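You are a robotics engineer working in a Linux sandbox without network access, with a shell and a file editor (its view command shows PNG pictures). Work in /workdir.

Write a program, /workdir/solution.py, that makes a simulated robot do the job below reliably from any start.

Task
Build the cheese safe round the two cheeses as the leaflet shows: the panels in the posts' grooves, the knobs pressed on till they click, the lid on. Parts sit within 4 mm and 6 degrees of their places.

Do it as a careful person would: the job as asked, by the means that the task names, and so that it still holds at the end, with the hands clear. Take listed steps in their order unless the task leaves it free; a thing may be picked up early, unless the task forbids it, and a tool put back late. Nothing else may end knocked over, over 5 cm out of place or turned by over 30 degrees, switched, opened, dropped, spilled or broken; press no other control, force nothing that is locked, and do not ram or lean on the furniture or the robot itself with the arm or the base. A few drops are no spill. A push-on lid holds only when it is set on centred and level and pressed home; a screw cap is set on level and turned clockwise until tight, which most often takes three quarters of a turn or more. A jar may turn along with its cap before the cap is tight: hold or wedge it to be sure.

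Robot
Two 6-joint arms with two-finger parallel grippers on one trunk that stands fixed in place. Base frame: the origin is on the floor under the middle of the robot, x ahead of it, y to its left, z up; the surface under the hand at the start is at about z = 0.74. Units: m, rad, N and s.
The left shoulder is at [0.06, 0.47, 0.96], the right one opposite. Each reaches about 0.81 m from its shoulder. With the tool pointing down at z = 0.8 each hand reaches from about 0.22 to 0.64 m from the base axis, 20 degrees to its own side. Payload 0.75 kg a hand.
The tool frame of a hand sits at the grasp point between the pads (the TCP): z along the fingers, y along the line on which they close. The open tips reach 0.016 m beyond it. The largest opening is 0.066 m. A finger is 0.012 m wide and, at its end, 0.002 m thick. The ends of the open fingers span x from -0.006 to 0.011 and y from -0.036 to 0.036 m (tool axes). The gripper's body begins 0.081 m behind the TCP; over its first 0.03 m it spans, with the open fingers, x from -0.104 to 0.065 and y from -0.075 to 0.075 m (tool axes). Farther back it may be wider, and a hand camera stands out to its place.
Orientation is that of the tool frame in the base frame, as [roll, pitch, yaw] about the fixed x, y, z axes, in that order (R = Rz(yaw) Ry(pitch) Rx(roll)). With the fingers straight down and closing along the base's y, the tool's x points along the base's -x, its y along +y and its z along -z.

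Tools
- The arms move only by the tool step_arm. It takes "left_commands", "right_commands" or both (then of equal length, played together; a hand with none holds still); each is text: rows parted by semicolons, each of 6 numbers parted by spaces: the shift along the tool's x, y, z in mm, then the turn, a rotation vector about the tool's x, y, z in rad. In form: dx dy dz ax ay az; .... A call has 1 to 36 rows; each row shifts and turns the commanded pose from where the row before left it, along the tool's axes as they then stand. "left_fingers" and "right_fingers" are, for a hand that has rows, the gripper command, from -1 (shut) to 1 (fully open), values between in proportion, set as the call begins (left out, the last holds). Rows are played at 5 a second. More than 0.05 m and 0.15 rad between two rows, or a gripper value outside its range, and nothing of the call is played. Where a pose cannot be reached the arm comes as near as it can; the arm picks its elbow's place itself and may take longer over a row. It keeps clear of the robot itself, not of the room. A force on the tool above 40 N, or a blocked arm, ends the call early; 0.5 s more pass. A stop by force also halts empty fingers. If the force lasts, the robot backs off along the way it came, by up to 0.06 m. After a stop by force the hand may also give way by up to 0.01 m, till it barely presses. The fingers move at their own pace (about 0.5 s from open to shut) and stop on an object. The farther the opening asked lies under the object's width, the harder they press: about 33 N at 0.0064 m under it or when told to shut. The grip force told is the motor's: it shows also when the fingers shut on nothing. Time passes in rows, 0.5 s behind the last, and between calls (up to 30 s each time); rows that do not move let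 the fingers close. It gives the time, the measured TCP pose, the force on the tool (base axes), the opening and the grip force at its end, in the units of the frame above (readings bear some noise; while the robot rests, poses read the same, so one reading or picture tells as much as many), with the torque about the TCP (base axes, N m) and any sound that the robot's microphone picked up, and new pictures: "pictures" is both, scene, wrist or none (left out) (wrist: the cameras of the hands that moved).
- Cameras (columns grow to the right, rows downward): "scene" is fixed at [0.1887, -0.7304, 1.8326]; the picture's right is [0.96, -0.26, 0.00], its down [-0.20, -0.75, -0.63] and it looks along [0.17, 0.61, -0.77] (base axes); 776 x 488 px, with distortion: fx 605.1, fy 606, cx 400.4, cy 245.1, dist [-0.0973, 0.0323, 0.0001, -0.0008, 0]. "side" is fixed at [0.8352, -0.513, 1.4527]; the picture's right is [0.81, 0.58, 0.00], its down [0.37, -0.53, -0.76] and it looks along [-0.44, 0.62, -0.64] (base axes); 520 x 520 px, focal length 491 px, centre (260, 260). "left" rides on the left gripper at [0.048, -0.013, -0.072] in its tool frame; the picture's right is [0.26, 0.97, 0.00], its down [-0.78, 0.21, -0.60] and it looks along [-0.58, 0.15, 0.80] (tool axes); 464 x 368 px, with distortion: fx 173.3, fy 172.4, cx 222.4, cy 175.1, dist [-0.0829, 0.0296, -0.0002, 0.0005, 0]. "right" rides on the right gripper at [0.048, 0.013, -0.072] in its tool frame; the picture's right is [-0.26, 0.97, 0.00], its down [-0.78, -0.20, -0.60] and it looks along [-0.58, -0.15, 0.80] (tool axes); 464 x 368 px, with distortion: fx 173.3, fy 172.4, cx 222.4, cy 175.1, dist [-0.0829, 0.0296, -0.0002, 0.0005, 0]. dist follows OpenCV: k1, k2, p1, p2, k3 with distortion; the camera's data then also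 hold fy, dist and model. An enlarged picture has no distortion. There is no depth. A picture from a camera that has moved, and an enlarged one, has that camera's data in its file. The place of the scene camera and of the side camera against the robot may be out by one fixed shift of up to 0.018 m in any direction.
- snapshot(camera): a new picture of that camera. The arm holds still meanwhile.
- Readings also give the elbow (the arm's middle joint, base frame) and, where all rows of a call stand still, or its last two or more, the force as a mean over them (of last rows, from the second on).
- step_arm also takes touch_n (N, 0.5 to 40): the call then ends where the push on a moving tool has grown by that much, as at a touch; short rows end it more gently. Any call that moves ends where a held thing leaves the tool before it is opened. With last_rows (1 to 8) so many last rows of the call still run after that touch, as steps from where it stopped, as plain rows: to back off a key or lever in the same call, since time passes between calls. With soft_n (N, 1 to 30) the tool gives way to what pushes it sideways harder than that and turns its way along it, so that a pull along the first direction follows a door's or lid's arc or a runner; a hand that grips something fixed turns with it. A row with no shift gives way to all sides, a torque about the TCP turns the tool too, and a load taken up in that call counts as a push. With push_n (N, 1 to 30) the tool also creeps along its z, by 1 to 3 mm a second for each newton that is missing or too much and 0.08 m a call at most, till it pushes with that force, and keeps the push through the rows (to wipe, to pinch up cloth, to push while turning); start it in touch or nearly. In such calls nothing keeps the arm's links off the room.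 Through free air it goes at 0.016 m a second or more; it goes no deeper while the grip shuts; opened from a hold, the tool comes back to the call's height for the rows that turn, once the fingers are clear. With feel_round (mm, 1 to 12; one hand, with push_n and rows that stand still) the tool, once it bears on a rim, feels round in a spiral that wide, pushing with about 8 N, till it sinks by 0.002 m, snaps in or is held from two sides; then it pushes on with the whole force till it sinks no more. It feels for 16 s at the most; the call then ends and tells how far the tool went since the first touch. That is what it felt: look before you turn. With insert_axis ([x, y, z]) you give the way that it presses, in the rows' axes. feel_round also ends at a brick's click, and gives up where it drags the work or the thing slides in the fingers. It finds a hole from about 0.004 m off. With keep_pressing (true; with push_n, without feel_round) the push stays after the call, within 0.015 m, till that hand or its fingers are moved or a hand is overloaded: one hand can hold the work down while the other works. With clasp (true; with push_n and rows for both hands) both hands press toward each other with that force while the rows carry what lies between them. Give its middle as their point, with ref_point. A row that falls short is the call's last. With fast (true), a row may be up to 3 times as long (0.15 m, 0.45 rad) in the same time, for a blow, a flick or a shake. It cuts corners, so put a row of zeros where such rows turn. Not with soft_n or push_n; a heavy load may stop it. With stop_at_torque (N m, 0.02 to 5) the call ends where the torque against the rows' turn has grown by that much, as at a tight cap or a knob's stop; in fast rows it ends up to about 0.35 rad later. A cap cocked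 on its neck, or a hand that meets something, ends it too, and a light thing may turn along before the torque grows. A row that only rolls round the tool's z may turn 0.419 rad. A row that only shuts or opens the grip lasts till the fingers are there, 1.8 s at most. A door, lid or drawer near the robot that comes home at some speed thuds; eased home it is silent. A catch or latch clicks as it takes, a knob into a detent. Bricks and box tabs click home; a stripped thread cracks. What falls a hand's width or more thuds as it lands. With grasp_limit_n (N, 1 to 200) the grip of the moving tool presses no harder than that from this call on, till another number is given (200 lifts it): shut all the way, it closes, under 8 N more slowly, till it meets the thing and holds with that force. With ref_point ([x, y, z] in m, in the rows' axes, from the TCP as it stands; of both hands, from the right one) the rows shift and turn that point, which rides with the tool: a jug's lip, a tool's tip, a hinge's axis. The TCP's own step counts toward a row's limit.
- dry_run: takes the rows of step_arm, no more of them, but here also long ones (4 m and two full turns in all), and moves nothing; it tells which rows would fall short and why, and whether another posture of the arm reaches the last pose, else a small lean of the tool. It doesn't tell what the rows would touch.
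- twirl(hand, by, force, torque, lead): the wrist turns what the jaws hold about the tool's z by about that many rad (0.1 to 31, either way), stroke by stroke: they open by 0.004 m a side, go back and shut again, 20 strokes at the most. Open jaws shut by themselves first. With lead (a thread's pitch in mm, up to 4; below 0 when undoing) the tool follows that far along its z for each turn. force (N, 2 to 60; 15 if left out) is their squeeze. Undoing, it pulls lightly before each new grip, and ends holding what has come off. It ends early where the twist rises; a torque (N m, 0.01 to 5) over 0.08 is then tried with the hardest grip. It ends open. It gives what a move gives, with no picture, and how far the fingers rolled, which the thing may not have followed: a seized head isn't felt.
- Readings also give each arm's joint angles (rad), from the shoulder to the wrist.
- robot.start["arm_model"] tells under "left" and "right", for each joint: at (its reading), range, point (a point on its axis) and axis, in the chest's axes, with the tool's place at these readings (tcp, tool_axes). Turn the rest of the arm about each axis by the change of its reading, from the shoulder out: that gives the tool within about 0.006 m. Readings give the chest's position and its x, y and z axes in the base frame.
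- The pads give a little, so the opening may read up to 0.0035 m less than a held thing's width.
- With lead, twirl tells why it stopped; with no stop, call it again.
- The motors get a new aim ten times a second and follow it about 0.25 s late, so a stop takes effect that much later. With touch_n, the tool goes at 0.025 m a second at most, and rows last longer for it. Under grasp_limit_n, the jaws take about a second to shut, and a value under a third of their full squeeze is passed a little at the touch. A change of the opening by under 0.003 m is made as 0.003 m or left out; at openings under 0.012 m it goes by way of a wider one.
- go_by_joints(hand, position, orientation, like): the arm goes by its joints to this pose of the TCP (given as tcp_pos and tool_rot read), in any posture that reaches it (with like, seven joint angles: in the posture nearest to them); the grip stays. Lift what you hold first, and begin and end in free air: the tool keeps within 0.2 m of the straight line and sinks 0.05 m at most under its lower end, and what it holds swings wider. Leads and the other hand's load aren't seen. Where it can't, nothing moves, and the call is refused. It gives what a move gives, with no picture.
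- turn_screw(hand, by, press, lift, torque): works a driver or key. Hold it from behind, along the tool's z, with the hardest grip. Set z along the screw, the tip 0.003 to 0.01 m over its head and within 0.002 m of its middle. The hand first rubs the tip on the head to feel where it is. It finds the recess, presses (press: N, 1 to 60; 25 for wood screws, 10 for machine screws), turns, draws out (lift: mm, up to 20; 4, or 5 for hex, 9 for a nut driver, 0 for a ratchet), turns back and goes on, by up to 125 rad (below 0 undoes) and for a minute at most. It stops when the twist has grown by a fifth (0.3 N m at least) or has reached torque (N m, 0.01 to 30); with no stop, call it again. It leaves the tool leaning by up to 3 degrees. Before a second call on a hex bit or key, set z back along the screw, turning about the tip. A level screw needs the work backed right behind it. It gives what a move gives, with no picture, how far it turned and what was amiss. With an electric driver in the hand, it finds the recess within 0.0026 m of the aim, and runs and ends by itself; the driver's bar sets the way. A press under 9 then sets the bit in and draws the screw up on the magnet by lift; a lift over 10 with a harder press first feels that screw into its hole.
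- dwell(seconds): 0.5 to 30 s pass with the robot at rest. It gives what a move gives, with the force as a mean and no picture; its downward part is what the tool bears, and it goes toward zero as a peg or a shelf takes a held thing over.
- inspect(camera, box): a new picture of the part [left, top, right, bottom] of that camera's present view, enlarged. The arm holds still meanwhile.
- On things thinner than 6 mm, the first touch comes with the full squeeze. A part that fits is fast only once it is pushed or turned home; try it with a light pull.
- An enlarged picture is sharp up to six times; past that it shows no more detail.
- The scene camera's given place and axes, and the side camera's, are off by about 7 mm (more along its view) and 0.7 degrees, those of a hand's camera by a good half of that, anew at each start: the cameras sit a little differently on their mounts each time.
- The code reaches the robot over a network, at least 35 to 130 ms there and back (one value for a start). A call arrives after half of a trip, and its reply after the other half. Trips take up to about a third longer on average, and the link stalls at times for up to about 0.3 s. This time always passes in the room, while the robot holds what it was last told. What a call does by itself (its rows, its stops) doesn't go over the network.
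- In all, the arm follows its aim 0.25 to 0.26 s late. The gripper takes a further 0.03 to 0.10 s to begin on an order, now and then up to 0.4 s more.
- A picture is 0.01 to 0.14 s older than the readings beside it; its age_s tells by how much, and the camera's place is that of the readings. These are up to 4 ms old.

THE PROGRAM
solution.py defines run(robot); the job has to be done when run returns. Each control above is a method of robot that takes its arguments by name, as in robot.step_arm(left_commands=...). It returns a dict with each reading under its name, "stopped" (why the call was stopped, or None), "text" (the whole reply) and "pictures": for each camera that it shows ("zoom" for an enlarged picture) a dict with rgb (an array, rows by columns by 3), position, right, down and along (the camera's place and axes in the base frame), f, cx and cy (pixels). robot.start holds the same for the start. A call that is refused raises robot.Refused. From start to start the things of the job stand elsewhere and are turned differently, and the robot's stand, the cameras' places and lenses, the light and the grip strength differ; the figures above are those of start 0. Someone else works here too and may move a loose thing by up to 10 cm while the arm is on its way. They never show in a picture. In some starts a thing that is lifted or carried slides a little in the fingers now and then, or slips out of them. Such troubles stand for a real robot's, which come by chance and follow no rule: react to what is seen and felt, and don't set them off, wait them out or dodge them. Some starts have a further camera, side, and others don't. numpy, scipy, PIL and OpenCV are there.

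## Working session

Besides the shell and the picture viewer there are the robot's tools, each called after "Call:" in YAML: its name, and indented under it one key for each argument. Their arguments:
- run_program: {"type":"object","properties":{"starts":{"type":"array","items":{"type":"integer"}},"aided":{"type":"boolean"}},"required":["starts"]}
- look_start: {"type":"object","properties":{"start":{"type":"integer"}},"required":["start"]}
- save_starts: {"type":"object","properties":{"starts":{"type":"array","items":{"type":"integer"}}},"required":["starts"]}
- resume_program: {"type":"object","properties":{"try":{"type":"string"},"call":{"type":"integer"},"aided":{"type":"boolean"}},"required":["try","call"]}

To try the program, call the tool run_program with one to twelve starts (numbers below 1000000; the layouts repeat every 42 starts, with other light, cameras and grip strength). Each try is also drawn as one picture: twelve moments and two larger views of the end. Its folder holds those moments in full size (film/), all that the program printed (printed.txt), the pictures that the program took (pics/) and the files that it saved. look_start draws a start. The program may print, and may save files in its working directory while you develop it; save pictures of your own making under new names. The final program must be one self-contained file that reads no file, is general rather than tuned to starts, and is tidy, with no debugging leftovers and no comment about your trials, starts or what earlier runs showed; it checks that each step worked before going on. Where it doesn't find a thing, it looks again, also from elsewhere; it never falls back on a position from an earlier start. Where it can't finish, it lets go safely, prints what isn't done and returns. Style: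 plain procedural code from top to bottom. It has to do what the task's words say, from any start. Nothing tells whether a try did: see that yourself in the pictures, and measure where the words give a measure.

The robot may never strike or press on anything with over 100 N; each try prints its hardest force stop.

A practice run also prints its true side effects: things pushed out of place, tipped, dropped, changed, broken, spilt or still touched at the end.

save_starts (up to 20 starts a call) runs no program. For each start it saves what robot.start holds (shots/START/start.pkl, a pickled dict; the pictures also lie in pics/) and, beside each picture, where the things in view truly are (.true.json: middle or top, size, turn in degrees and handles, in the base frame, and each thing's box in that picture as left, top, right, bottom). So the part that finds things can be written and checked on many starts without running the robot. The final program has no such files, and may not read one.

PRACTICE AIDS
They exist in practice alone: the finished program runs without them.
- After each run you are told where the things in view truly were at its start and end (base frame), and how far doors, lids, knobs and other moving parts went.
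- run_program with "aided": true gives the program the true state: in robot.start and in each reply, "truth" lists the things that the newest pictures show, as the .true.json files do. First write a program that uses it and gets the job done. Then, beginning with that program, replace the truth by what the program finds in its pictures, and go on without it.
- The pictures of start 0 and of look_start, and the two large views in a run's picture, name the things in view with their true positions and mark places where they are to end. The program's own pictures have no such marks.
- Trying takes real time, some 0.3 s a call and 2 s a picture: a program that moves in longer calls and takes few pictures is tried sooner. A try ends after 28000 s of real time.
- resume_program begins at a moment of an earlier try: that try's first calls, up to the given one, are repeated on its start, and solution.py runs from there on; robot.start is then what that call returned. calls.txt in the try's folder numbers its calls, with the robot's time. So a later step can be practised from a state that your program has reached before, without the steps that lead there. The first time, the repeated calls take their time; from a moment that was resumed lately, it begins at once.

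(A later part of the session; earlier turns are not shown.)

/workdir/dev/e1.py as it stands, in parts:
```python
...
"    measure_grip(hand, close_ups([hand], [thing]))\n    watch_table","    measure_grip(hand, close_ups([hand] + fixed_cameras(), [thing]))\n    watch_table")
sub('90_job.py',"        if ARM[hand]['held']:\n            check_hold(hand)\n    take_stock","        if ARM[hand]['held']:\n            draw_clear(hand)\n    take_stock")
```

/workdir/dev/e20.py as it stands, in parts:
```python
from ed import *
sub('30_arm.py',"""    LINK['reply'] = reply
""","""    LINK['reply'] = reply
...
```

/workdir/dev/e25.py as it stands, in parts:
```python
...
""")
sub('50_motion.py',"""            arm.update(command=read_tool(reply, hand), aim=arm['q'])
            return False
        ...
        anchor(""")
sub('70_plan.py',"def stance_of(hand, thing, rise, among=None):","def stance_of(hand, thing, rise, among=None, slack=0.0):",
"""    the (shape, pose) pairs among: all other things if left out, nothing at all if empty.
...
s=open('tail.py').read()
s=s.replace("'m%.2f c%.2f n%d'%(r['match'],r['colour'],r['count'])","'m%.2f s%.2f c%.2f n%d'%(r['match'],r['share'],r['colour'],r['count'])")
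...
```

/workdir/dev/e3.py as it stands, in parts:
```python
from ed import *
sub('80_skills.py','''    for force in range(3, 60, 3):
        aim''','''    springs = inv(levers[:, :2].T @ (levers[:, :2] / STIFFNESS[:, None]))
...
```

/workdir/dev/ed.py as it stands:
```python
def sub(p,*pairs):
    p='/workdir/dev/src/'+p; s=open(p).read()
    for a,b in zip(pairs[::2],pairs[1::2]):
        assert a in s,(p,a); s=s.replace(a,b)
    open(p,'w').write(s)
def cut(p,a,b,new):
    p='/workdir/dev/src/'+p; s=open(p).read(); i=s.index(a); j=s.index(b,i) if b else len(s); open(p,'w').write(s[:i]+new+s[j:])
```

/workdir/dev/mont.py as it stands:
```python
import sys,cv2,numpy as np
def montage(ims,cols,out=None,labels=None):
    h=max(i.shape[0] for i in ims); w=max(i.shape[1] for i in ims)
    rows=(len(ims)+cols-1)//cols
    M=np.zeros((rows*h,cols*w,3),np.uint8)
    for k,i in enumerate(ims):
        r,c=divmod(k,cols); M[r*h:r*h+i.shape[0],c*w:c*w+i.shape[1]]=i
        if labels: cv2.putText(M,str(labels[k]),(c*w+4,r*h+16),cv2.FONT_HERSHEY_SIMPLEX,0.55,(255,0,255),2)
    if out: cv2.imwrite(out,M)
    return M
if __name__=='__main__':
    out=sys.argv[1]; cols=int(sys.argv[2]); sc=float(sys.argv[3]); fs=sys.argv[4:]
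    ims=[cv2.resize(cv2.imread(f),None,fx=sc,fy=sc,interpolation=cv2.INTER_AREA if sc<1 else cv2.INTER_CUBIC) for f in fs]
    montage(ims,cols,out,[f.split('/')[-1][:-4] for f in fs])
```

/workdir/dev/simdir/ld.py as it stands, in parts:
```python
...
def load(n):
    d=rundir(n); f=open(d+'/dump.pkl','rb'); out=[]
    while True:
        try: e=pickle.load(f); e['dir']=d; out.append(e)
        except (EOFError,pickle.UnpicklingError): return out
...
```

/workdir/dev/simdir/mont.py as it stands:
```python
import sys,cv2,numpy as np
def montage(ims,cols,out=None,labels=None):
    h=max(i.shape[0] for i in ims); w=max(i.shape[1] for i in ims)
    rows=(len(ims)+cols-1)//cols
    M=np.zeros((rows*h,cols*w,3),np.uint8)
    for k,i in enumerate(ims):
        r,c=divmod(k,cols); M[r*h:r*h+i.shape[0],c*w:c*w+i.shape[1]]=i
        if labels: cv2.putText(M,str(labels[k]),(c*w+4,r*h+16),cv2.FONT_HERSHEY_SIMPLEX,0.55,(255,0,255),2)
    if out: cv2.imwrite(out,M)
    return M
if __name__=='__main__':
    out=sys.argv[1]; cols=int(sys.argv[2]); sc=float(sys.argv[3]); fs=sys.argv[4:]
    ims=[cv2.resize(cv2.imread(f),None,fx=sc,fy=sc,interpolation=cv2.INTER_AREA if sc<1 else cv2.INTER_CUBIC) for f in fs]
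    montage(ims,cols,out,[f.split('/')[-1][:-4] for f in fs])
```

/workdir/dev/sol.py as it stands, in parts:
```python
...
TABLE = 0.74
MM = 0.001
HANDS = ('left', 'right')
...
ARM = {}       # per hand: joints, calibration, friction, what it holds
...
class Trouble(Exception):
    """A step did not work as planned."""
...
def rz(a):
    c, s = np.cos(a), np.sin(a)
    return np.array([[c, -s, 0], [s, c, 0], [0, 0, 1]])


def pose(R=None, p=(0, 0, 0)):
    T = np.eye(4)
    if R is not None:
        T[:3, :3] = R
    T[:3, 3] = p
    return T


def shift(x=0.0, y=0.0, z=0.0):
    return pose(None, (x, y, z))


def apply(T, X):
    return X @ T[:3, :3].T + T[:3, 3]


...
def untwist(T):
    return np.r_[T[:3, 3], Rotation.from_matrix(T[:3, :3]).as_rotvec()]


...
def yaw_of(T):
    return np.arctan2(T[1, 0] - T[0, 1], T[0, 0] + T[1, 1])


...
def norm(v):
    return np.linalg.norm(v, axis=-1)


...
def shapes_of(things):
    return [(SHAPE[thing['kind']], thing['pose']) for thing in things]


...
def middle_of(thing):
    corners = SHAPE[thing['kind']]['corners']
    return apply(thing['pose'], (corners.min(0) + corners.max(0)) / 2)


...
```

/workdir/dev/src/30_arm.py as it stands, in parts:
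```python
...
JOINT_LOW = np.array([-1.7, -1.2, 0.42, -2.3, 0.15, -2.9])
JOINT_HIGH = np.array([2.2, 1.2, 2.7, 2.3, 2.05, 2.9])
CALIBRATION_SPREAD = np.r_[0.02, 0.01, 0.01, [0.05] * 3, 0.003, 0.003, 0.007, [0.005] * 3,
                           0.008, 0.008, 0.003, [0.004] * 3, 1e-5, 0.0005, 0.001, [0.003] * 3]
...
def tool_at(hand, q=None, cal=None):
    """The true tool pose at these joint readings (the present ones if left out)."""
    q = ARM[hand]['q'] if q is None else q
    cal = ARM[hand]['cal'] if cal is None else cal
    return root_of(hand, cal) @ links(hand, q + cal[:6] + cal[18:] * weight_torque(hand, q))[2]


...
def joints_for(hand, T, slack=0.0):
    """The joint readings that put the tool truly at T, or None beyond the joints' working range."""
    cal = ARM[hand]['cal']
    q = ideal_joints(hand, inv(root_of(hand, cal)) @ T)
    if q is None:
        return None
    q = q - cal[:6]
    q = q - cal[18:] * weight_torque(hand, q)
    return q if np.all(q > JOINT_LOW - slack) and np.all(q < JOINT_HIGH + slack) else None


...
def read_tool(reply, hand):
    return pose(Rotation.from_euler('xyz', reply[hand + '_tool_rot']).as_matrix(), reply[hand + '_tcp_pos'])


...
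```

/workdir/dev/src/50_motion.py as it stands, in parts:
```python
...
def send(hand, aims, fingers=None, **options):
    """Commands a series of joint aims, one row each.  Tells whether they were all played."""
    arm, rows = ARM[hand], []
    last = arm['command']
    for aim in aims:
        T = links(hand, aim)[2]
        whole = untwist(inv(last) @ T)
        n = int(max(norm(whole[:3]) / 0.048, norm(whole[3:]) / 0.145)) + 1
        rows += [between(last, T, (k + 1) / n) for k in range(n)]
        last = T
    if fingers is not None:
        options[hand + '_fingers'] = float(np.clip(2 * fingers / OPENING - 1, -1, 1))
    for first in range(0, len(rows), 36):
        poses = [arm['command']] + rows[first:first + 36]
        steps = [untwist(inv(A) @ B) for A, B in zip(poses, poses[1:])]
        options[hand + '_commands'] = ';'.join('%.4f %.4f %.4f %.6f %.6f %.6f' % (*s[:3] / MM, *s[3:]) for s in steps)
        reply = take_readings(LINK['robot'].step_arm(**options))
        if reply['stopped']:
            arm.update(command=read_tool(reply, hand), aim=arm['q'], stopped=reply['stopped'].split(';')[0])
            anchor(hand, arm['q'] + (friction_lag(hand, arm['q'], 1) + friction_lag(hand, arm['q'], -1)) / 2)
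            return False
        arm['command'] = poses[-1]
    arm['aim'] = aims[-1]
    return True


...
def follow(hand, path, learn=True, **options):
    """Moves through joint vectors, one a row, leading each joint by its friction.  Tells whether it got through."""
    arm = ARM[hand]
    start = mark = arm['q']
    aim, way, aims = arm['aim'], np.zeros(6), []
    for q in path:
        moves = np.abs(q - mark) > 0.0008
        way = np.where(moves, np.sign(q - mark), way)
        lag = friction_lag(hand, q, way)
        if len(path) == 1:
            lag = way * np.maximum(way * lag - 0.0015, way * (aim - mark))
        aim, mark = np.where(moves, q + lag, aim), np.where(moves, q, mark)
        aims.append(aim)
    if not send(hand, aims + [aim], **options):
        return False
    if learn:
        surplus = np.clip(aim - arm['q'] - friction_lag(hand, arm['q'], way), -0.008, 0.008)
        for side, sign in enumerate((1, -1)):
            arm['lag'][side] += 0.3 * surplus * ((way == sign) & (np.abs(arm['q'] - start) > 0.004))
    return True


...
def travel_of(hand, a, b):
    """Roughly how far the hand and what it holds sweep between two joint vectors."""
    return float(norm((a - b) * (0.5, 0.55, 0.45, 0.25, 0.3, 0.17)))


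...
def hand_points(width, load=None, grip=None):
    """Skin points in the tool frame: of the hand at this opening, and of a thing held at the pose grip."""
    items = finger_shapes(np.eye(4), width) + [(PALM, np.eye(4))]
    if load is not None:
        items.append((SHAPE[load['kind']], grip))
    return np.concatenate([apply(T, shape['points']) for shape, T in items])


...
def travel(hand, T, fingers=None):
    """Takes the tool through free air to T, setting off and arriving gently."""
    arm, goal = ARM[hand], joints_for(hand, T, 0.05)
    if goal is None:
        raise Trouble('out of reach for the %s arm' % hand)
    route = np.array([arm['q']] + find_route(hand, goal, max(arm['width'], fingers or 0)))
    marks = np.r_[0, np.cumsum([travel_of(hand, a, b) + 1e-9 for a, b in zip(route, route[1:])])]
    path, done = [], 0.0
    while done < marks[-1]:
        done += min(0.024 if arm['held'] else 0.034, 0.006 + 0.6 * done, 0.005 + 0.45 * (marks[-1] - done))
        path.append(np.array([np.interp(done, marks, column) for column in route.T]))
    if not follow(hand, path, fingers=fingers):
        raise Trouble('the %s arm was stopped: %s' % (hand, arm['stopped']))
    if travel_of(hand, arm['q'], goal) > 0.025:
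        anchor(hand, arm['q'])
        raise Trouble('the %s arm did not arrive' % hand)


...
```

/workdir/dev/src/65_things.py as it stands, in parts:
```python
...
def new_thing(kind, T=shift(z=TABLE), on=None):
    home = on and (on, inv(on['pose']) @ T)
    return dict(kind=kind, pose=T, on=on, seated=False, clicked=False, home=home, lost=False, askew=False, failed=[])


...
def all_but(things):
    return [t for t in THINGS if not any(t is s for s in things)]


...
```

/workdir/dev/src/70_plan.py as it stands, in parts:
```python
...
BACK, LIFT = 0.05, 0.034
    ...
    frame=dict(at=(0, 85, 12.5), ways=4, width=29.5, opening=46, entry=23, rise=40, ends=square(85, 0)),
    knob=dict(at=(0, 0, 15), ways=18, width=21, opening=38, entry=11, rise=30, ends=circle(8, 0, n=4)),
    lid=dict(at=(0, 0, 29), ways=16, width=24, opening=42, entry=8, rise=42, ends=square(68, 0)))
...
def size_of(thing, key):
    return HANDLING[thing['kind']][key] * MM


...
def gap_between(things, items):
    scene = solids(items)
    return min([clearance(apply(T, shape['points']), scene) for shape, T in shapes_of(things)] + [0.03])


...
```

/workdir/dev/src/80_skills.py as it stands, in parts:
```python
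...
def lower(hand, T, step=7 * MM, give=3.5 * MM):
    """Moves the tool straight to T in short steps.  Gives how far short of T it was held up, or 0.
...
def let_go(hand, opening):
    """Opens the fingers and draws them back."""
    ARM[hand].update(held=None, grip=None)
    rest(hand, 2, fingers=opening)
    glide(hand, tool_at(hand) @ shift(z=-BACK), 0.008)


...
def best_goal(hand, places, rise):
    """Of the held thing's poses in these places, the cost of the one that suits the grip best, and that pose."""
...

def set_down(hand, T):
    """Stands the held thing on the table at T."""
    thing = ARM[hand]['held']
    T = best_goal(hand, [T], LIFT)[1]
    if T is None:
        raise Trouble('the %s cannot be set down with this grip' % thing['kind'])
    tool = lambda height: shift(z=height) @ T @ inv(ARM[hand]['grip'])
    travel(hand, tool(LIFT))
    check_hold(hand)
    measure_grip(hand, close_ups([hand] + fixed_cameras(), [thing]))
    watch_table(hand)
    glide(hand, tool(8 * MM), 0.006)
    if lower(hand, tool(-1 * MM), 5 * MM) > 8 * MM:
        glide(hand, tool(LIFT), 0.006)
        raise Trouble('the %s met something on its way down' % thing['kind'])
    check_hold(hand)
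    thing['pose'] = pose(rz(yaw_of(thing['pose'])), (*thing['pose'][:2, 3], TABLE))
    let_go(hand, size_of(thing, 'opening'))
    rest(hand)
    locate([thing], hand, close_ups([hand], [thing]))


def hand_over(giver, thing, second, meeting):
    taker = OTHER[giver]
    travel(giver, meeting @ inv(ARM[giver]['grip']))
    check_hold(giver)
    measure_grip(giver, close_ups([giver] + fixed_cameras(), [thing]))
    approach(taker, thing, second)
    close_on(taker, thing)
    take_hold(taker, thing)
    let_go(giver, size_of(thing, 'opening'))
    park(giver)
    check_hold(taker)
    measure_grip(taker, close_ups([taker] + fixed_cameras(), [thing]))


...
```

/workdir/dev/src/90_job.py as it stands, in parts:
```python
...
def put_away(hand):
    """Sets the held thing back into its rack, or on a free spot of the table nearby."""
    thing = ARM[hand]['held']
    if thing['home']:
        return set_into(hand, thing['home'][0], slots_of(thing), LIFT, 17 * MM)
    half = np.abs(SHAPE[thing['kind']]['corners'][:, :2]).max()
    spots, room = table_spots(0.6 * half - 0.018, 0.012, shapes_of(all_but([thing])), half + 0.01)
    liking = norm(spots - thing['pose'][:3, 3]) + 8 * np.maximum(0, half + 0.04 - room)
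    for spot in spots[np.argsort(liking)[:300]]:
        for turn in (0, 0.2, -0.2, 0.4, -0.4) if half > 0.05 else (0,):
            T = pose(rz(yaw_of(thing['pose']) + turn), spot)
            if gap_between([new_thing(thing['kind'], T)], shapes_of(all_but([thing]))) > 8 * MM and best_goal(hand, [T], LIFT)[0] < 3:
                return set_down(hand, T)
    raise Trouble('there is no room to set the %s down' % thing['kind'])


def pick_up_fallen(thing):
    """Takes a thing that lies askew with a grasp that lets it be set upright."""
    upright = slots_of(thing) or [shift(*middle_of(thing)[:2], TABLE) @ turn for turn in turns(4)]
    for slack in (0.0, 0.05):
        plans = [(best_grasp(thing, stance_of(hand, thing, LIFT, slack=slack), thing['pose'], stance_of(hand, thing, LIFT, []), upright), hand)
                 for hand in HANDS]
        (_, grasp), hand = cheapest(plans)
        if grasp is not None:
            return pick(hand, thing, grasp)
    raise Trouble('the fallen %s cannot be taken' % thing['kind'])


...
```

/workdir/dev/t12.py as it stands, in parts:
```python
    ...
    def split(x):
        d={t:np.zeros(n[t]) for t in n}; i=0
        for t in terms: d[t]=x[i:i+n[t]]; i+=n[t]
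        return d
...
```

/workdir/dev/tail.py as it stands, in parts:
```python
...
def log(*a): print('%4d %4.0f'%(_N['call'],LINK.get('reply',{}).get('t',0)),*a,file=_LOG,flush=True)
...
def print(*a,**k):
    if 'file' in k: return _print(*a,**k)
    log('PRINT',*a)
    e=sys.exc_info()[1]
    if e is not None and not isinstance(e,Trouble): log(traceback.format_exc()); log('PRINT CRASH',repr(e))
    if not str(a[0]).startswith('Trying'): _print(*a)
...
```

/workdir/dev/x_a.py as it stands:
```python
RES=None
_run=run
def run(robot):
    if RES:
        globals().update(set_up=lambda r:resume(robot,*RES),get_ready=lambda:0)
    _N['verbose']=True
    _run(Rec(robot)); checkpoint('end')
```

View /workdir/dev/m1.png

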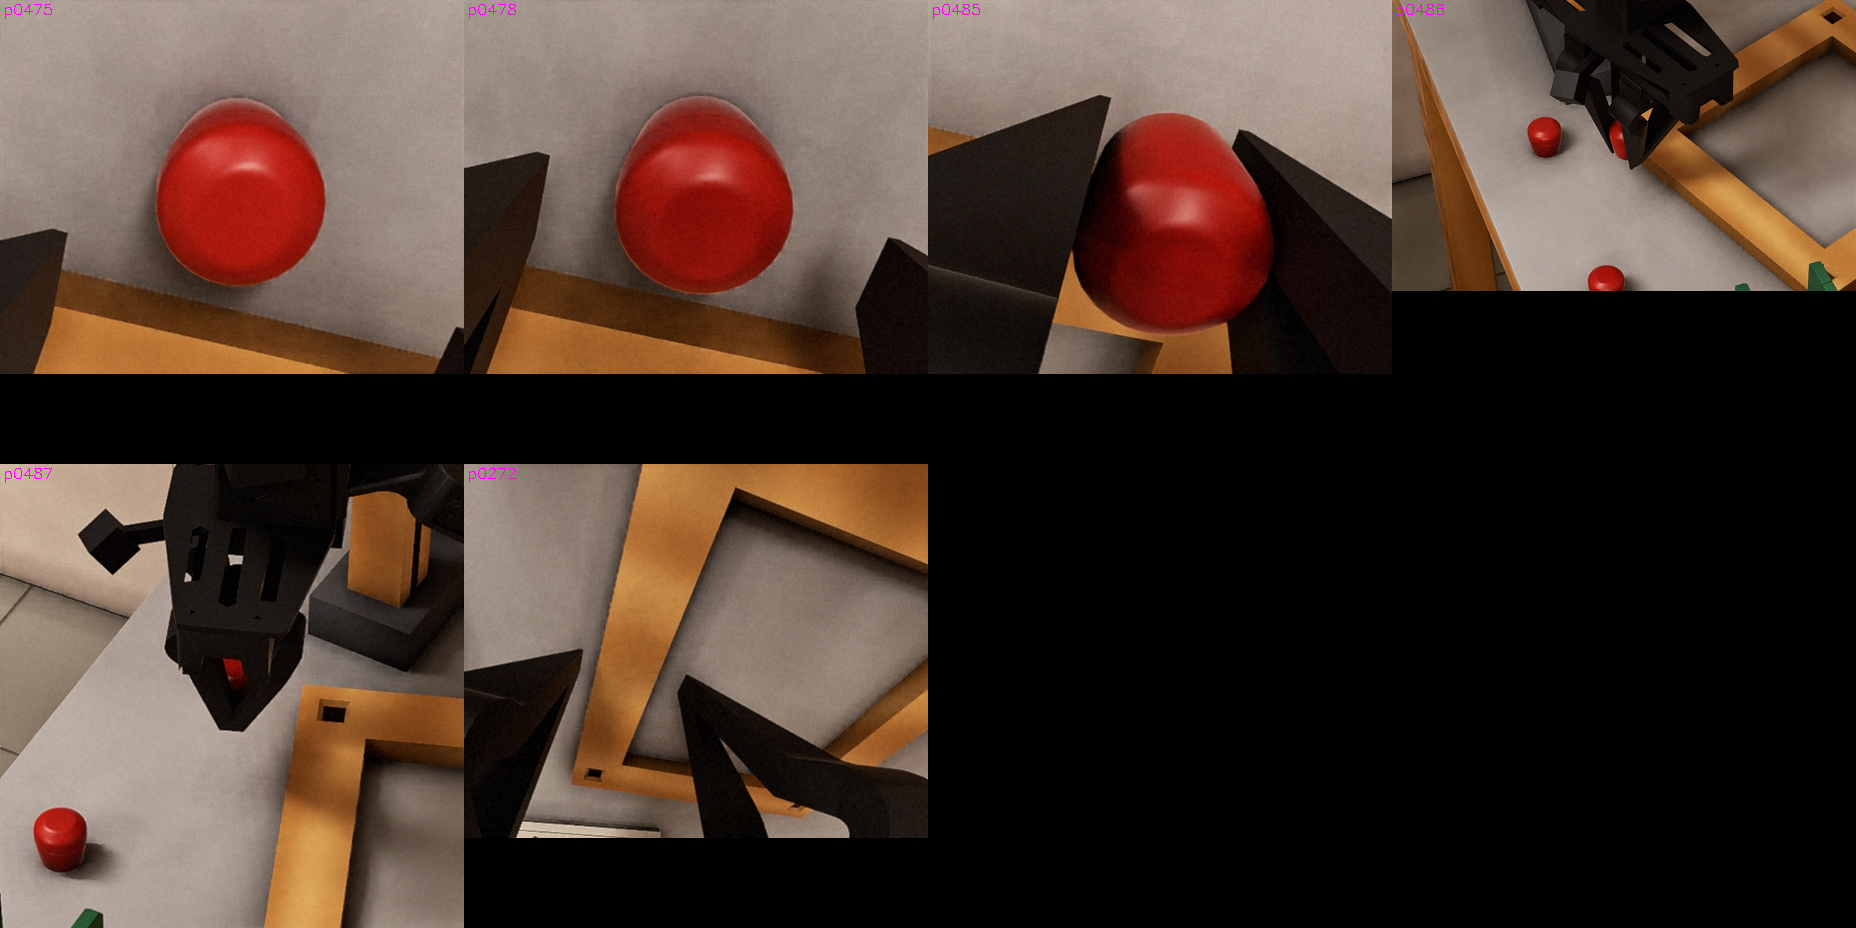

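```bash
cd /workdir/dev && cat > t58.py <<'E'
from ld import *
import os
# knob grips: planned vs measured depth
for d in sorted(glob.glob('/workdir/runs/018_*')+glob.glob('/workdir/runs/022_*')+glob.glob('/workdir/runs/024_*')):
    if not os.path.exists(d+'/log.txt'): continue
    L=open(d+'/log.txt').read().split('\n'); out=[]
    for i,l in enumerate(L):
        if 'approach' in l and 'knob' in l:
            tilt=l.split()[-1]; z0=l.split('[')[1].split(']')[0].split()[2]; dz=0; w=None; last=None
            for j in range(i+1,min(i+80,len(L))):
                m=L[j]
                if 'approach' in m: break
                if 'settle' in m: last=m.split('[')[1].split()[2]
                if 'closed' in m: w=m.split()[3]
                if w and 'grip moved' in m:
                    k=j-1
                    f=L[k].split('[')[-1].strip(']').split()
                    out.append('t%s w%s>%s dz%s(s%s)'%(tilt,w,m.split()[-1],f[2],last)); break
    print(d.split('/')[-1],' | '.join(out))
E
python t58.py; grep -n "FINGER\b" src/20_shapes.py | head -3; sed -n '/^FINGER/,/^PALM/p' src/20_shapes.py; grep -n -A3 "knob" src/20_shapes.py | head -20
```

```text
018_start1 t15 w20.8>20.8 dz-0.1(s-0.7) | t15 w20.6>20.6 dz-0.1(s-0.7) | t0 w20.4>20.4 dz-0.1(s-0.9) | t0 w20.8>20.8 dz0.2(s-0.6) | t0 w20.6>20.6 dz0.(s-0.2) | t0 w20.6>20.6 dz-0.4(s0.5) | t0 w20.8>20.8 dz0.4(s-0.1)
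018_start2 
018_start3 t30 w20.2>20.2 dz0.1(s-0.7) | t0 w20.8>20.8 dz0.1(s-0.2) | t0 w20.8>20.8 dz-0.1(s0.6) | t0 w20.8>20.8 dz0.3(s-0.6) | t0 w20.5>20.5 dz-0.2(s0.1) | t0 w20.8>20.8 dz-0.6(s-0.4) | t15 w20.8>20.8 dz0.3(s0.1)
018_start4 t22 w20.5>20.5 dz1.2(s0.6) | t0 w20.7>20.7 dz0.(s0.1)
018_start6 t0 w20.6>20.6 dz0.3(s-0.4) | t0 w20.4>20.4 dz0.2(s-1.2) | t0 w20.6>20.6 dz0.4(s0.1) | t0 w20.6>20.6 dz-0.6(s-0.1)
018_start7 t0 w20.5>20.5 dz0.5(s0.2) | t0 w20.7>20.7 dz0.7(s-0.)
018_start8 t0 w20.7>20.7 dz0.2(s-0.3) | t0 w20.7>20.7 dz0.5(s0.) | t0 w20.7>20.7 dz0.3(s-0.5) | t30 w20.7>20.7 dz0.5(s-0.5) | t15 w20.7>20.7 dz0.5(s0.4) | t0 w20.7>20.7 dz-1.6(s0.1)
018_start9 t0 w20.5>20.5 dz0.4(s-0.5) | t0 w20.5>20.5 dz0.2(s-0.4) | t0 w20.6>20.6 dz0.3(s-1.) | t15 w20.8>20.8 dz0.4(s0.6) | t15 w20.5>20.5 dz0.(s-0.3)
022_start11 t0 w20.7>20.7 dz0.4(s-0.1) | t15 w21.0>21.0 dz0.7(s0.1) | t0 w21.0>21.0 dz-0.1(s-0.4) | t0 w20.4>20.4 dz0.5(s-0.5) | t15 w20.4>20.4 dz0.(s0.9) | t30 w20.7>20.7 dz-1.6(s-0.2)
022_start12 t0 w20.8>20.8 dz0.1(s-0.5) | t0 w20.8>20.8 dz0.6(s-0.4) | t0 w20.8>20.8 dz0.1(s-0.5) | t0 w20.8>20.8 dz0.4(s0.2) | t0 w21.0>21.0 dz0.1(s-4.6) | t42 w20.5>20.5 dz0.5(s0.5)
022_start13 t0 w20.7>20.7 dz0.2(s0.4)
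022_start14 
022_start15 t47 w20.6>20.6 dz1.3(s0.5) | t15 w20.6>20.6 dz1.1(s-0.) | t0 w20.3>20.3 dz0.7(s1.4) | t0 w20.6>20.6 dz0.6(s-0.1) | t0 w20.3>20.3 dz0.4(s0.4) | t15 w20.6>20.6 dz1.1(s0.7)
022_start2 t0 w20.3>20.3 dz0.2(s-0.4)
022_start4 t22 w20.5>20.5 dz1.3(s0.4) | t0 w20.7>20.7 dz0.8(s-0.2) | t0 w20.5>20.5 dz0.9(s0.5) | t0 w20.7>20.7 dz0.5(s-0.6) | t0 w20.8>20.8 dz0.5(s0.6) | t15 w20.5>20.5 dz0.7(s0.7)
022_start7 t0 w20.5>20.5 dz0.9(s-0.4) | t0 w20.7>20.7 dz0.7(s0.4) | t0 w20.5>20.5 dz1.1(s0.5) | t15 w20.7>20.7 dz1.4(s0.4) | t15 w20.7>20.7 dz0.2(s0.3)
024_start16 
024_start17 
024_start18 t0 w20.7>20.7 dz0.4(s-0.8) | t0 w19.5>19.5 dz-0.1(s0.4) | t0 w20.7>20.7 dz0.5(s0.2) | t0 w20.7>20.7 dz0.2(s0.3) | t0 w20.7>20.7 dz0.(s-0.8) | t15 w19.9>19.9 dz-0.2(s0.7)
024_start19 t30 w20.2>20.2 dz-0.3(s0.2) | t15 w20.5>20.5 dz0.6(s0.3) | t0 w20.5>20.5 dz0.1(s-0.1) | t0 w20.5>20.5 dz0.(s0.4) | t0 w19.2>19.2 dz-0.7(s1.3) | t0 w20.5>20.5 dz-0.2(s-0.7) | t15 w20.5>20.5 dz0.9(s0.3) | t30 w20.5>20.5 dz-0.2(s0.7)
024_start20 t0 w20.7>20.7 dz-0.7(s-0.8) | t0 w20.7>20.7 dz-0.2(s-1.4) | t0 w20.4>20.4 dz-0.4(s-0.8) | t15 w20.4>20.4 dz-0.7(s0.6) | t30 w20.4>20.4 dz-0.2(s0.6)
024_start21 t0 w20.1>17.3 dz-5.6(s0.6)
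024_start22 t0 w20.7>20.7 dz1.(s0.8) | t15 w20.7>20.7 dz0.5(s-0.3) | t15 w20.4>20.4 dz0.4(s-0.6) | t30 w20.4>20.4 dz-0.3(s-0.7)
024_start23 t15 w20.7>20.7 dz0.6(s0.3) | t0 w19.5>19.2 dz0.4(s0.9) | t0 w19.5>19.5 dz0.2(s0.6) | t0 w20.7>20.7 dz0.3(s0.1) | t0 w20.4>20.4 dz-0.4(s0.6) | t0 w20.1>20.1 dz0.5(s0.3)
150:FINGER = make_shape([
FINGER = make_shape([
    np.r_[block((-3, 0, 16), (8, 2.5, 16)), block((-6, 0, 0), (11, 10, 0)), block((-26, 4, -50), (28, 29, -50))],
    np.r_[block((-26, 4, -50), (28, 29, -50)), block((-26, 4, -100), (28, 43, -70))]], gap=5)
PALM = make_shape([block((-40, -62, -110), (32, 62, -70)), block((-45, -35, -225), (32, 35, -110)),
147:    knob=round_shape(RED, [(8.2, 0), (11, 15.3), (10.2, 20), (6, 22)]))
148-
149-# The arm's own shapes: a finger is drawn for the +y side with its pad at y = 0.
150-FINGER = make_shape([
```

```bash
cd /workdir && grep -h " ! " runs/02[24]_*/log.txt runs/018_*/log.txt | grep -v "heard: snap$" | cut -c1-260 | sed 's/  */ /g' | head -30; cd dev; python - <<'E'
from ld import *
np.set_printoptions(precision=3)
for run,a,b in (('024_start20',78,86),('022_start7',1598,1604)):
    for d in load(run):
        if d['tag']=='step' and a<=d['call']<=b: print(d['call'],d['hand'],d['q'],(d['aim']-d['q'])*1000,d['F'],d['t'])
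E
```

```text
1418 1736 ! step_arm stopped in row 2 (left hand): the force on the tool passed its limit at 40 N (the readings are from after the stop); the commanded pose is now the measured one | stopped in row 2 (left hand): the force on the tool passed its limit at 40
1439 1755 ! step_arm stopped in row 2 (left hand): the force on the tool passed its limit at 40 N (the readings are from after the stop); the commanded pose is now the measured one | stopped in row 2 (left hand): the force on the tool passed its limit at 40
 420 649 ! step_arm stopped in row 11 (left hand): the held thing left the tool; the commanded pose is now the measured one | stopped in row 11 (left hand): the held thing left the tool; the commanded pose is now the measured one
1194 1513 ! step_arm stopped in row 1 (left hand): the force on the tool changed by as much as was asked; the commanded pose now lies on the row's line, as far along as the tool got | stopped in row 1 (left hand): the force on the tool changed by as much as
 938 1237 ! step_arm stopped in row 5 (left hand): the force on the tool changed by as much as was asked; the commanded pose now lies on the row's line, as far along as the tool got | stopped in row 5 (left hand): the force on the tool changed by as much as
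1358 1575 ! step_arm stopped in row 2 (left hand): the force on the tool passed its limit at 40 N (the readings are from after the stop); the commanded pose is now the measured one | stopped in row 2 (left hand): the force on the tool passed its limit at 40
1228 1537 ! step_arm stopped in row 2 (left hand): the force on the tool passed its limit at 40 N (the readings are from after the stop); the commanded pose is now the measured one | stopped in row 2 (left hand): the force on the tool passed its limit at 40
1253 1562 ! step_arm stopped in row 2 (left hand): the force on the tool passed its limit at 40 N (the readings are from after the stop); the commanded pose is now the measured one | stopped in row 2 (left hand): the force on the tool passed its limit at 40
1352 1673 ! step_arm stopped in row 2 (left hand): the force on the tool passed its limit at 40 N (the readings are from after the stop); the commanded pose is now the measured one | stopped in row 2 (left hand): the force on the tool passed its limit at 40
1375 1696 ! step_arm stopped in row 2 (left hand): the force on the tool passed its limit at 41 N (the readings are from after the stop); the commanded pose is now the measured one | stopped in row 2 (left hand): the force on the tool passed its limit at 41
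1399 1720 ! step_arm stopped in row 2 (left hand): the force on the tool passed its limit at 40 N (the readings are from after the stop); the commanded pose is now the measured one | stopped in row 2 (left hand): the force on the tool passed its limit at 40
 217 366 ! step_arm None | left hand out of reach, approached as far as the arm can: row 1 (row 1: joint 2 at its end (1 is at the shoulder); short by 0.006 m and 0.017 rad)
 523 808 ! step_arm stopped in row 1 (left hand): the force on the tool changed by as much as was asked; the commanded pose now lies on the row's line, as far along as the tool got | stopped in row 1 (left hand): the force on the tool changed by as much as
 149 284 ! step_arm stopped in row 7 (left hand): the held thing left the tool; the commanded pose is now the measured one | stopped in row 7 (left hand): the held thing left the tool; the commanded pose is now the measured one
 188 346 ! step_arm stopped in row 7 (left hand): the held thing left the tool; the commanded pose is now the measured one | stopped in row 7 (left hand): the held thing left the tool; the commanded pose is now the measured one
 232 411 ! step_arm stopped in row 12 (left hand): the held thing left the tool; the commanded pose is now the measured one | stopped in row 12 (left hand): the held thing left the tool; the commanded pose is now the measured one
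 144 272 ! step_arm stopped in row 10 (left hand): the held thing left the tool; the commanded pose is now the measured one | stopped in row 10 (left hand): the held thing left the tool; the commanded pose is now the measured one
 345 536 ! step_arm stopped in row 9 (right hand): the held thing left the tool; the commanded pose is now the measured one | heard: thud / stopped in row 9 (right hand): the held thing left the tool; the commanded pose is now the measured one
79 right [ 0.764  0.636  0.654  0.294  1.309 -1.76 ] [  2.842 -51.934   2.579   3.701  -5.755  -6.955] [1.9, 1.8, -3.4] 159.4
80 right [ 0.764  0.636  0.652  0.293  1.313 -1.761] [  2.776 -51.925   4.482   4.202  -8.988  -6.633] [5.2, 4.4, -1.2] 160.1
83 right [ 1.458  0.832  0.5   -0.672  1.403 -2.258] [  7.097 -38.033  51.526 -12.408 -27.445  18.243] [-1.2, -12.2, -2.4] 164.8
85 left [0.517 0.199 1.239 0.185 1.553 0.536] [  5.604   3.149 -25.472   1.827   0.169   5.263] [-10.0, 7.2, -5.4] 171.8
86 left [0.517 0.199 1.239 0.185 1.553 0.536] [  5.604   3.149 -25.472   1.827   0.169   5.263] [-9.6, 5.5, -4.6] 172.5
1598 right [0.613 0.655 0.813 0.113 1.321 0.693] [  9.074 -11.768   1.686 -12.22  -15.821   7.587] [-16.5, -13.1, -5.9] 2030.9
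1602 right [0.616 0.935 0.4   0.117 1.457 0.716] [  5.324 -31.15   40.206 -10.232 -32.825  -3.06 ] [-17.2, -12.6, -4.4] 2035.2
```

```bash
cd /workdir && cat dev/src/60_calibrate.py
```

```text
# ---------------------------------------------------------------- calibration

def box_shape(low, high):
    return make_shape([block(low, high) / MM], gap=1000), np.eye(4)


def set_up(robot):
    """Notes the start readings and the cameras, and brings both arms to known commands, clear of the table."""
    for state in (LINK, ARM, CAMERA, THINGS, ROOM):
        state.clear()
    LINK.update(robot=robot, heard='', site=None)
    for hand in HANDS:
        ARM[hand] = dict(cal=np.zeros(24), lag=np.zeros((2, 6)), held=None, grip=None)
    take_readings(robot.start)
    for name, picture in robot.start['pictures'].items():
        CAMERA[name] = dict(lens=lens_of(picture), pose=place_of(picture))
    for hand in HANDS:
        CAMERA[hand]['mount'] = inv(links(hand, ARM[hand]['q'])[2]) @ CAMERA[hand].pop('pose')
    ROOM.update(table=box_shape((0.2, -1, 0), (1.2, 1.2, TABLE)), stand=box_shape((-0.5, -1, 0), (0.18, 1, 0.85)),
                unknown=box_shape((0.2, -1, 0), (1.2, 1.2, TABLE + 0.19)), leaflet=box_shape((0.76, -0.3, 0), (1.2, 0.7, 1.3)))
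    for hand in HANDS:
        T = tool_at(hand)
        ARM[hand].update(command=T, aim=ARM[hand]['q'])
        anchor(hand, joints_for(hand, shift(z=max(0.0, 1.04 - T[2, 3])) @ T, 0.2))
    for hand in HANDS:
        travel(hand, PARK[hand], OPENING)


def gaze(eye, target, hand, roll, aside=0.0, ahead=0.14):
    """A tool pose with its camera at eye and the target in the part of the picture that the fingers leave free."""
    view = unit(target - eye)
    across = unit(np.cross(view, rz(roll)[:, 0]))
    R = np.array([np.cross(across, view), across, view]).T @ rz(np.pi) @ rx(aside) @ ry(ahead)
    return pose(R, eye - R @ eye_of(hand)[:3, 3])


def rough_places(wide, base):
    """Where the base at its known pose may appear in a whole view, if the camera is turned a little on its mount."""
    cuts, eye, turn = cuts_of([new_thing('base')]), wide['pose'][:3, 3], np.eye(4)
    free_of_robot(wide)
    for reach in (0.09, 0.04, 0.02):
        yaws = yaw_of(base) + np.linspace(-2.2, 2.2, 7) * max(reach, 0.04)
        place = search(cuts, [dict(wide, pose=inv(turn) @ wide['pose'])], around(base[:3, 3], reach), yaws)[0][1]
        known, found = unit(base[:3, 3] - eye), unit(place[:3, 3] + (0, 0, TABLE) - eye)
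        step = np.cross(known, found)
        step += known * (yaw_of(inv(base) @ place) - step[2]) * known[2]
        turn = turn @ shift(*eye) @ twist(np.r_[0, 0, 0, step]) @ shift(*-eye)
    return [turn @ base, base]


def fit_base(picture, starts, widths):
    """The best of the base's fits to a picture from several starts."""
    best = None
    for T in starts:
        fit = fit_edges([(SHAPE['base'], T)], [picture], T, [0.012] * 3 + [0.06] * 3, widths=widths)
        if best is None or fit['match'] * fit['colour'] > best['match'] * best['colour']:
            best = dict(fit, pose=fit['motion'] @ T)
        if best['match'] > 0.75:
            break
    return best


def rings_shown(base, picture):
    """How much greener than the floor inside them the picture shows the rings of a base at this pose."""
    red, green, _ = np.moveaxis(picture['rgb'] + 10.0, 2, 0)
    shades = []
    for radius in (33.5, 27):
        points = np.concatenate([circle(radius, 13, (a, a)) for a in (31, -31)]) * MM
        uv = pixels(picture['lens'], apply(inv(picture['pose']) @ base, points))
        u, v = np.clip(np.round(uv), 0, picture['lens']['size'] - 1).astype(int).T
        shades.append((green - red)[v, u] / (green + red)[v, u])
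    return np.clip(shades[0] - shades[1], -0.3, 0.3).mean()


def base_sighting(name, wide, starts):
    """Measures the base as a camera sees it, without trusting the camera's place."""
    T = fit_base(wide, starts, (5, 3.5, 2.5, 1.5, 1))['pose']
    close = take_picture(name, apply(T, SHAPE['base']['corners']), 12)
    if close is None:
        return None
    starts = [T] + starts + [T @ shift(*step) for step in 0.012 * BOX_SIDES]
    fit = fit_base(close, starts, (4, 2.5, 1.5, 1, 0.6, 0.4, 0.3, 0.3))
    if fit['match'] < 0.66 or fit['colour'] < 0.6 or fit['count'] < 150:
        return None
    if rings_shown(fit['pose'], close) < rings_shown(fit['pose'] @ turns(4)[1], close):
        return None
    spread = fit['spread'] + np.diag(np.repeat([0.3 * MM, 0.001], 3) ** 2)
    return dict(q=wide['q'], seen=inv(close['pose']) @ fit['pose'], weight=np.linalg.cholesky(inv(spread)).T)


def solve_calibration(hand, sightings, base, base_free):
    """Fits the arm's calibration, and if free the base's place, to the sightings.  Gives the base and the misfit."""
    spread = np.r_[CALIBRATION_SPREAD, np.array([0.05, 0.05, 0.3]) if base_free else np.full(3, 1e-6)]
    placed = lambda x: base @ pose(rz(x[26]), (x[24], x[25], 0))

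    def misfit(x):
        to_base, eye = inv(placed(x)), eye_of(hand, x[:24])
        return np.array([s['weight'] @ untwist(to_base @ tool_at(hand, s['q'], x[:24]) @ eye @ s['seen']) for s in sightings])

    x = least_squares(lambda x: np.r_[misfit(x).ravel(), x / spread], np.r_[ARM[hand]['cal'], 0, 0, 0],
                      loss='soft_l1', f_scale=2, x_scale=spread, max_nfev=15, ftol=1e-3).x
    ARM[hand]['cal'] = x[:24]
    return placed(x), float(np.median(norm(misfit(x))))


def calibration_views(hand, base, count, seed):
    """Joint vectors, as unlike each other as can be, from which the hand's camera sees the base."""
    random, scene, points, options = np.random.default_rng(seed), obstacles(hand), hand_points(OPENING), []
    for _ in range(3000):
        eye = random.uniform((0.2, base[1, 3] - 0.45, 1.04), (0.6, base[1, 3] + 0.4, 1.2))
        if unit(eye - base[:3, 3])[2] > 0.62 and len(options) < 150:
            T = gaze(eye, base[:3, 3], hand, *random.uniform((-np.pi, -0.45, 0.05), (np.pi, 0.45, 0.25)))
            q = joints_for(hand, T, -0.1)
            if q is not None and abs(q[3]) < 1.3 and T[2, 2] < -0.5 and room_at(hand, q, points, scene) > 0.025:
                options.append(q)
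    weight, chosen, ordered = np.array([2, 2, 2, 1.5, 1.5, 0.6]), [ARM[hand]['q']], [ARM[hand]['q']]
    while options and len(chosen) <= count:
        chosen.append(max(options, key=lambda q: norm((np.array(chosen) - q) * weight).min()))
    del chosen[0]
    while chosen:
        ordered.append(chosen.pop(int(np.argmin(norm(np.array(chosen) - ordered[-1])))))
    return ordered[1:]


def first_sight():
    """Looks for the base with the left hand's camera from one place after another."""
    for x, y, ahead in ((0.38, 0.16, 0.46), (0.34, 0.0, 0.46), (0.40, 0.34, 0.48), (0.30, -0.02, 0.44)):
        target = np.array([ahead, y - 0.04, TABLE])
        travel('left', gaze(np.array([x, y + 0.06, 1.16]), target, 'left', 0.0))
        rest('left')
        wide = take_picture('left')
        note_table_colour(wide)
        places = search(cuts_of([new_thing('base')]), [wide], around(target, 0.3), np.radians(np.arange(0, 90, 4)), 2, 0.1)
        for turn in turns(4)[:2]:
            sighting = base_sighting('left', wide, [place @ turn @ shift(z=TABLE) for _, place in places])
            if sighting:
                T = wide['pose'] @ sighting['seen']
                return sighting, pose(rz(yaw_of(T)), (T[0, 3], T[1, 3], TABLE))
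    raise Trouble('the base is not in sight')


def calibrate(seed):
    """Calibrates both arms and the fixed cameras against the base.  Gives its pose and the whole views taken."""
    for hand in HANDS:
        ARM[hand]['cal'] = np.zeros(24)
    sighting, base = first_sight()
    views = []
    for hand, sightings in (('left', [sighting]), ('right', [])):
        if sightings:
            base = solve_calibration(hand, sightings, base, True)[0]
        for q in calibration_views(hand, base, 11, seed):
            travel(hand, tool_at(hand, q))
            rest(hand)
            views.append(take_picture(hand))
            if 'white' not in CAMERA[hand]:
                note_table_colour(views[-1])
            sighting = base_sighting(hand, views[-1], rough_places(views[-1], base))
            if sighting:
                sightings.append(sighting)
                base, misfit = solve_calibration(hand, sightings, base, hand == 'left')
        park(hand)
        if len(sightings) < 6 or misfit > 8:
            raise Trouble('the %s arm could not be calibrated' % hand)
    for view in views:
        view['pose'] = camera_pose(view['name'], view['q'])
    for name in [name for name in CAMERA if name not in HANDS]:
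        wide = take_picture(name)
        note_table_colour(wide)
        sighting = base_sighting(name, wide, rough_places(wide, base))
        if sighting and norm(untwist(inv(wide['pose']) @ base @ inv(sighting['seen']))) < 0.07:
            wide['pose'] = CAMERA[name]['pose'] = base @ inv(sighting['seen'])
            views.append(wide)
        else:
            del CAMERA[name]
    return base, views
```

```bash
cd /workdir/dev && python - <<'E'
from ld import *
np.set_printoptions(precision=0)
for d in sorted(glob.glob('/workdir/runs/024_*')):
    M=[]
    for f in glob.glob(d+'/ck*.pkl'):
        st=pickle.load(open(f,'rb')); M.append([st['ARM'][h]['lag'] for h in HANDS])
    M=np.array(M)*1000
    print(d[-7:],'min',M.min((0,1,2)),'max',M.max((0,1,2)))
E
cat t33.py | head -70
```

```text
start16 min [-4. -5. -8. -4. -5. -5.] max [1. 3. 7. 6. 3. 5.]
start17 min [-2. -4. -8. -5. -5. -5.] max [2. 3. 3. 7. 3. 4.]
start18 min [-4. -5. -7. -6. -6. -6.] max [4. 5. 4. 6. 4. 6.]
start19 min [-3. -6. -9. -6. -5. -6.] max [3. 6. 5. 6. 3. 7.]
start20 min [-2. -5. -9. -5. -7. -5.] max [6. 4. 6. 6. 4. 6.]
start21 min [ -3.  -2. -29.  -4.  -5.  -2.] max [ 6. 10.  1.  4. 19. 22.]
start22 min [-4. -3. -9. -4. -6. -7.] max [2. 4. 3. 5. 5. 6.]
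start23 min [-3. -8. -9. -4. -6. -5.] max [3. 3. 8. 6. 4. 4.]
from t32 import *
P=lambda X:np.c_[(0.75-X[:,1])*530,(0.8-X[:,0])*530].astype(np.int32)
def save(n): pickle.dump(copy.deepcopy(dict(ARM=ARM,CAMERA=CAMERA,THINGS=THINGS,ROOM=ROOM,LINK=LINK)),open('/workdir/dev/states/%s.pkl'%n,'wb'))
def back(n): st=pickle.load(open('/workdir/dev/states/%s.pkl'%n,'rb')); restore(st); LINK.update(st['LINK'])
def show(names):
    ims=[]
    for n in names:
        back(n); im=draw(n); ims.append(im)
        for p in P(table_spots(0.0,0.01,[],-1)[0]): im[p[1],p[0]]=(150,150,150)
        for h,c in (('left',(255,150,150)),('right',(255,150,255))):
            for r in (0.52,0.66): cv2.circle(im,(int((0.75-SHOULDER[h][1])*530),int((0.8-SHOULDER[h][0])*530)),int(r*530),c,1)
    while len(ims)%3: ims.append(ims[-1]*0)
    cv2.imwrite('/workdir/dev/m1.png',np.vstack([np.hstack(ims[i:i+3]) for i in range(0,len(ims),3)]))
if __name__=='__main__':
  for s in [a for a in sys.argv[1:] if a!='r']:
    if '_' in s: ck(s.split(':')[0],int(s.split(':')[1]) if ':' in s else None)
    else: setup(int(s))
    OUT.clear(); t0=time.time()
    for h in HANDS: ARM[h].update(held=None,grip=None,width=0.066)
    try:
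        for k in SEATS:
            job(k)
    except Trouble as e: OUT.append('FAIL %s'%e); save('f'+s.split(':')[0])
    print(s,' '.join(OUT).replace('(0.0)','').replace('(0.1)',''),'%.0fs'%(time.time()-t0),flush=True)
```

```bash
cd /workdir/dev && cat ed.py && python - <<'E'
from ed import *
sub('30_arm.py',"""JOINT_HIGH = np.array([2.2, 1.2, 2.7, 2.3, 2.05, 2.9])
""","""JOINT_HIGH = np.array([2.2, 1.14, 2.7, 2.3, 2.05, 2.9])
JOINT_END = np.array([3.0, 1.2, 3.0, 3.0, 2.17, 3.0])
""",
"return q if np.all(q > JOINT_LOW - slack) and np.all(q < JOINT_HIGH + slack) else None",
"return q if np.all(q > JOINT_LOW - slack) and np.all(q < np.minimum(JOINT_HIGH + slack, JOINT_END)) else None")
sub('50_motion.py',"""        if reply['stopped']:
            arm.update(command=read_tool(reply, hand), aim=arm['q'], stopped=reply['stopped'].split(';')[0])
""","""        if reply['stopped'] or 'out of reach' in reply['text']:
            arm.update(command=read_tool(reply, hand), aim=arm['q'], stopped=(reply['stopped'] or 'out of reach').split(';')[0])
""",
"""            arm['lag'][side] += 0.3 * surplus * ((way == sign) & (np.abs(arm['q'] - start) > 0.004))
""","""            arm['lag'][side] += 0.3 * surplus * ((way == sign) & (np.abs(arm['q'] - start) > 0.004))
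        arm['lag'] = np.clip(arm['lag'], -0.012, 0.012)
""",
"    if travel_of(hand, arm['q'], goal) > 0.025:\n","    if norm(untwist(inv(T) @ tool_at(hand)) * (1, 1, 1, 0.2, 0.2, 0.2)) > 0.03:\n")
sub('70_plan.py',"knob=dict(at=(0, 0, 15),","knob=dict(at=(0, 0, 16.5),")
sub('80_skills.py','''def set_down(hand, T):
    """Stands the held thing on the table at T."""
    thing = ARM[hand]['held']
    T = best_goal(hand, [T], LIFT)[1]
''','''def table_goal(hand, T):
    """Like best_goal for a place on the table; it lies a little higher where the fingers reach below the thing."""
    for height in (0, 3 * MM, 7 * MM):
        cost, goal = best_goal(hand, [shift(z=height) @ T], LIFT)
        if goal is not None:
            break
    return cost, goal


def set_down(hand, T):
    """Stands the held thing on the table at T."""
    thing = ARM[hand]['held']
    T = table_goal(hand, T)[1]
''','''def hand_over(giver,''','''def lay_down(hand, spot):
    """Lowers the held thing as it hangs till it meets the table at the spot, and lets go."""
    thing, T = ARM[hand]['held'], tool_at(hand)
    lowest = apply(T, hand_points(size_of(thing, 'opening'), thing, ARM[hand]['grip']))[:, 2].min()
    T = shift(*(spot - middle_of(thing))[:2], TABLE - lowest) @ T
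    travel(hand, shift(z=LIFT) @ T)
    lower(hand, T, 5 * MM)
    let_go(hand, size_of(thing, 'opening'))
    thing.update(lost=True, askew=True)


def hand_over(giver,''')
cut('90_job.py','''    for spot in spots[np.argsort(liking)[:300]]:''','''def pick_up_fallen''','''    spots = spots[np.argsort(liking)[:300]]
    for limit, spot, turn in itertools.product((3, 8), spots, (0, 0.2, -0.2, 0.4, -0.4) if half > 0.05 else (0,)):
        T = pose(rz(yaw_of(thing['pose']) + turn), spot)
        if gap_between([new_thing(thing['kind'], T)], shapes_of(all_but([thing]))) > 8 * MM and table_goal(hand, T)[0] < limit:
            return set_down(hand, T)
    if not len(spots):
        raise Trouble('there is no room to set the %s down' % thing['kind'])
    lay_down(hand, spots[0])


''')
E
sed -n '/^def put_away/,/^def pick_up/p' src/90_job.py; python build.py x_a.py
```

```text
def sub(p,*pairs):
    p='/workdir/dev/src/'+p; s=open(p).read()
    for a,b in zip(pairs[::2],pairs[1::2]):
        assert a in s,(p,a); s=s.replace(a,b)
    open(p,'w').write(s)
def cut(p,a,b,new):
    p='/workdir/dev/src/'+p; s=open(p).read(); i=s.index(a); j=s.index(b,i) if b else len(s); open(p,'w').write(s[:i]+new+s[j:])
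def put_away(hand):
    """Sets the held thing back into its rack, or on a free spot of the table nearby."""
    thing = ARM[hand]['held']
    if thing['home']:
        return set_into(hand, thing['home'][0], slots_of(thing), LIFT, 17 * MM)
    half = np.abs(SHAPE[thing['kind']]['corners'][:, :2]).max()
    spots, room = table_spots(0.6 * half - 0.018, 0.012, shapes_of(all_but([thing])), half + 0.01)
    liking = norm(spots - thing['pose'][:3, 3]) + 8 * np.maximum(0, half + 0.04 - room)
    spots = spots[np.argsort(liking)[:300]]
    for limit, spot, turn in itertools.product((3, 8), spots, (0, 0.2, -0.2, 0.4, -0.4) if half > 0.05 else (0,)):
        T = pose(rz(yaw_of(thing['pose']) + turn), spot)
        if gap_between([new_thing(thing['kind'], T)], shapes_of(all_but([thing]))) > 8 * MM and table_goal(hand, T)[0] < limit:
            return set_down(hand, T)
    if not len(spots):
        raise Trouble('there is no room to set the %s down' % thing['kind'])
    lay_down(hand, spots[0])


def pick_up_fallen(thing):
2548 lines
imports ok
```

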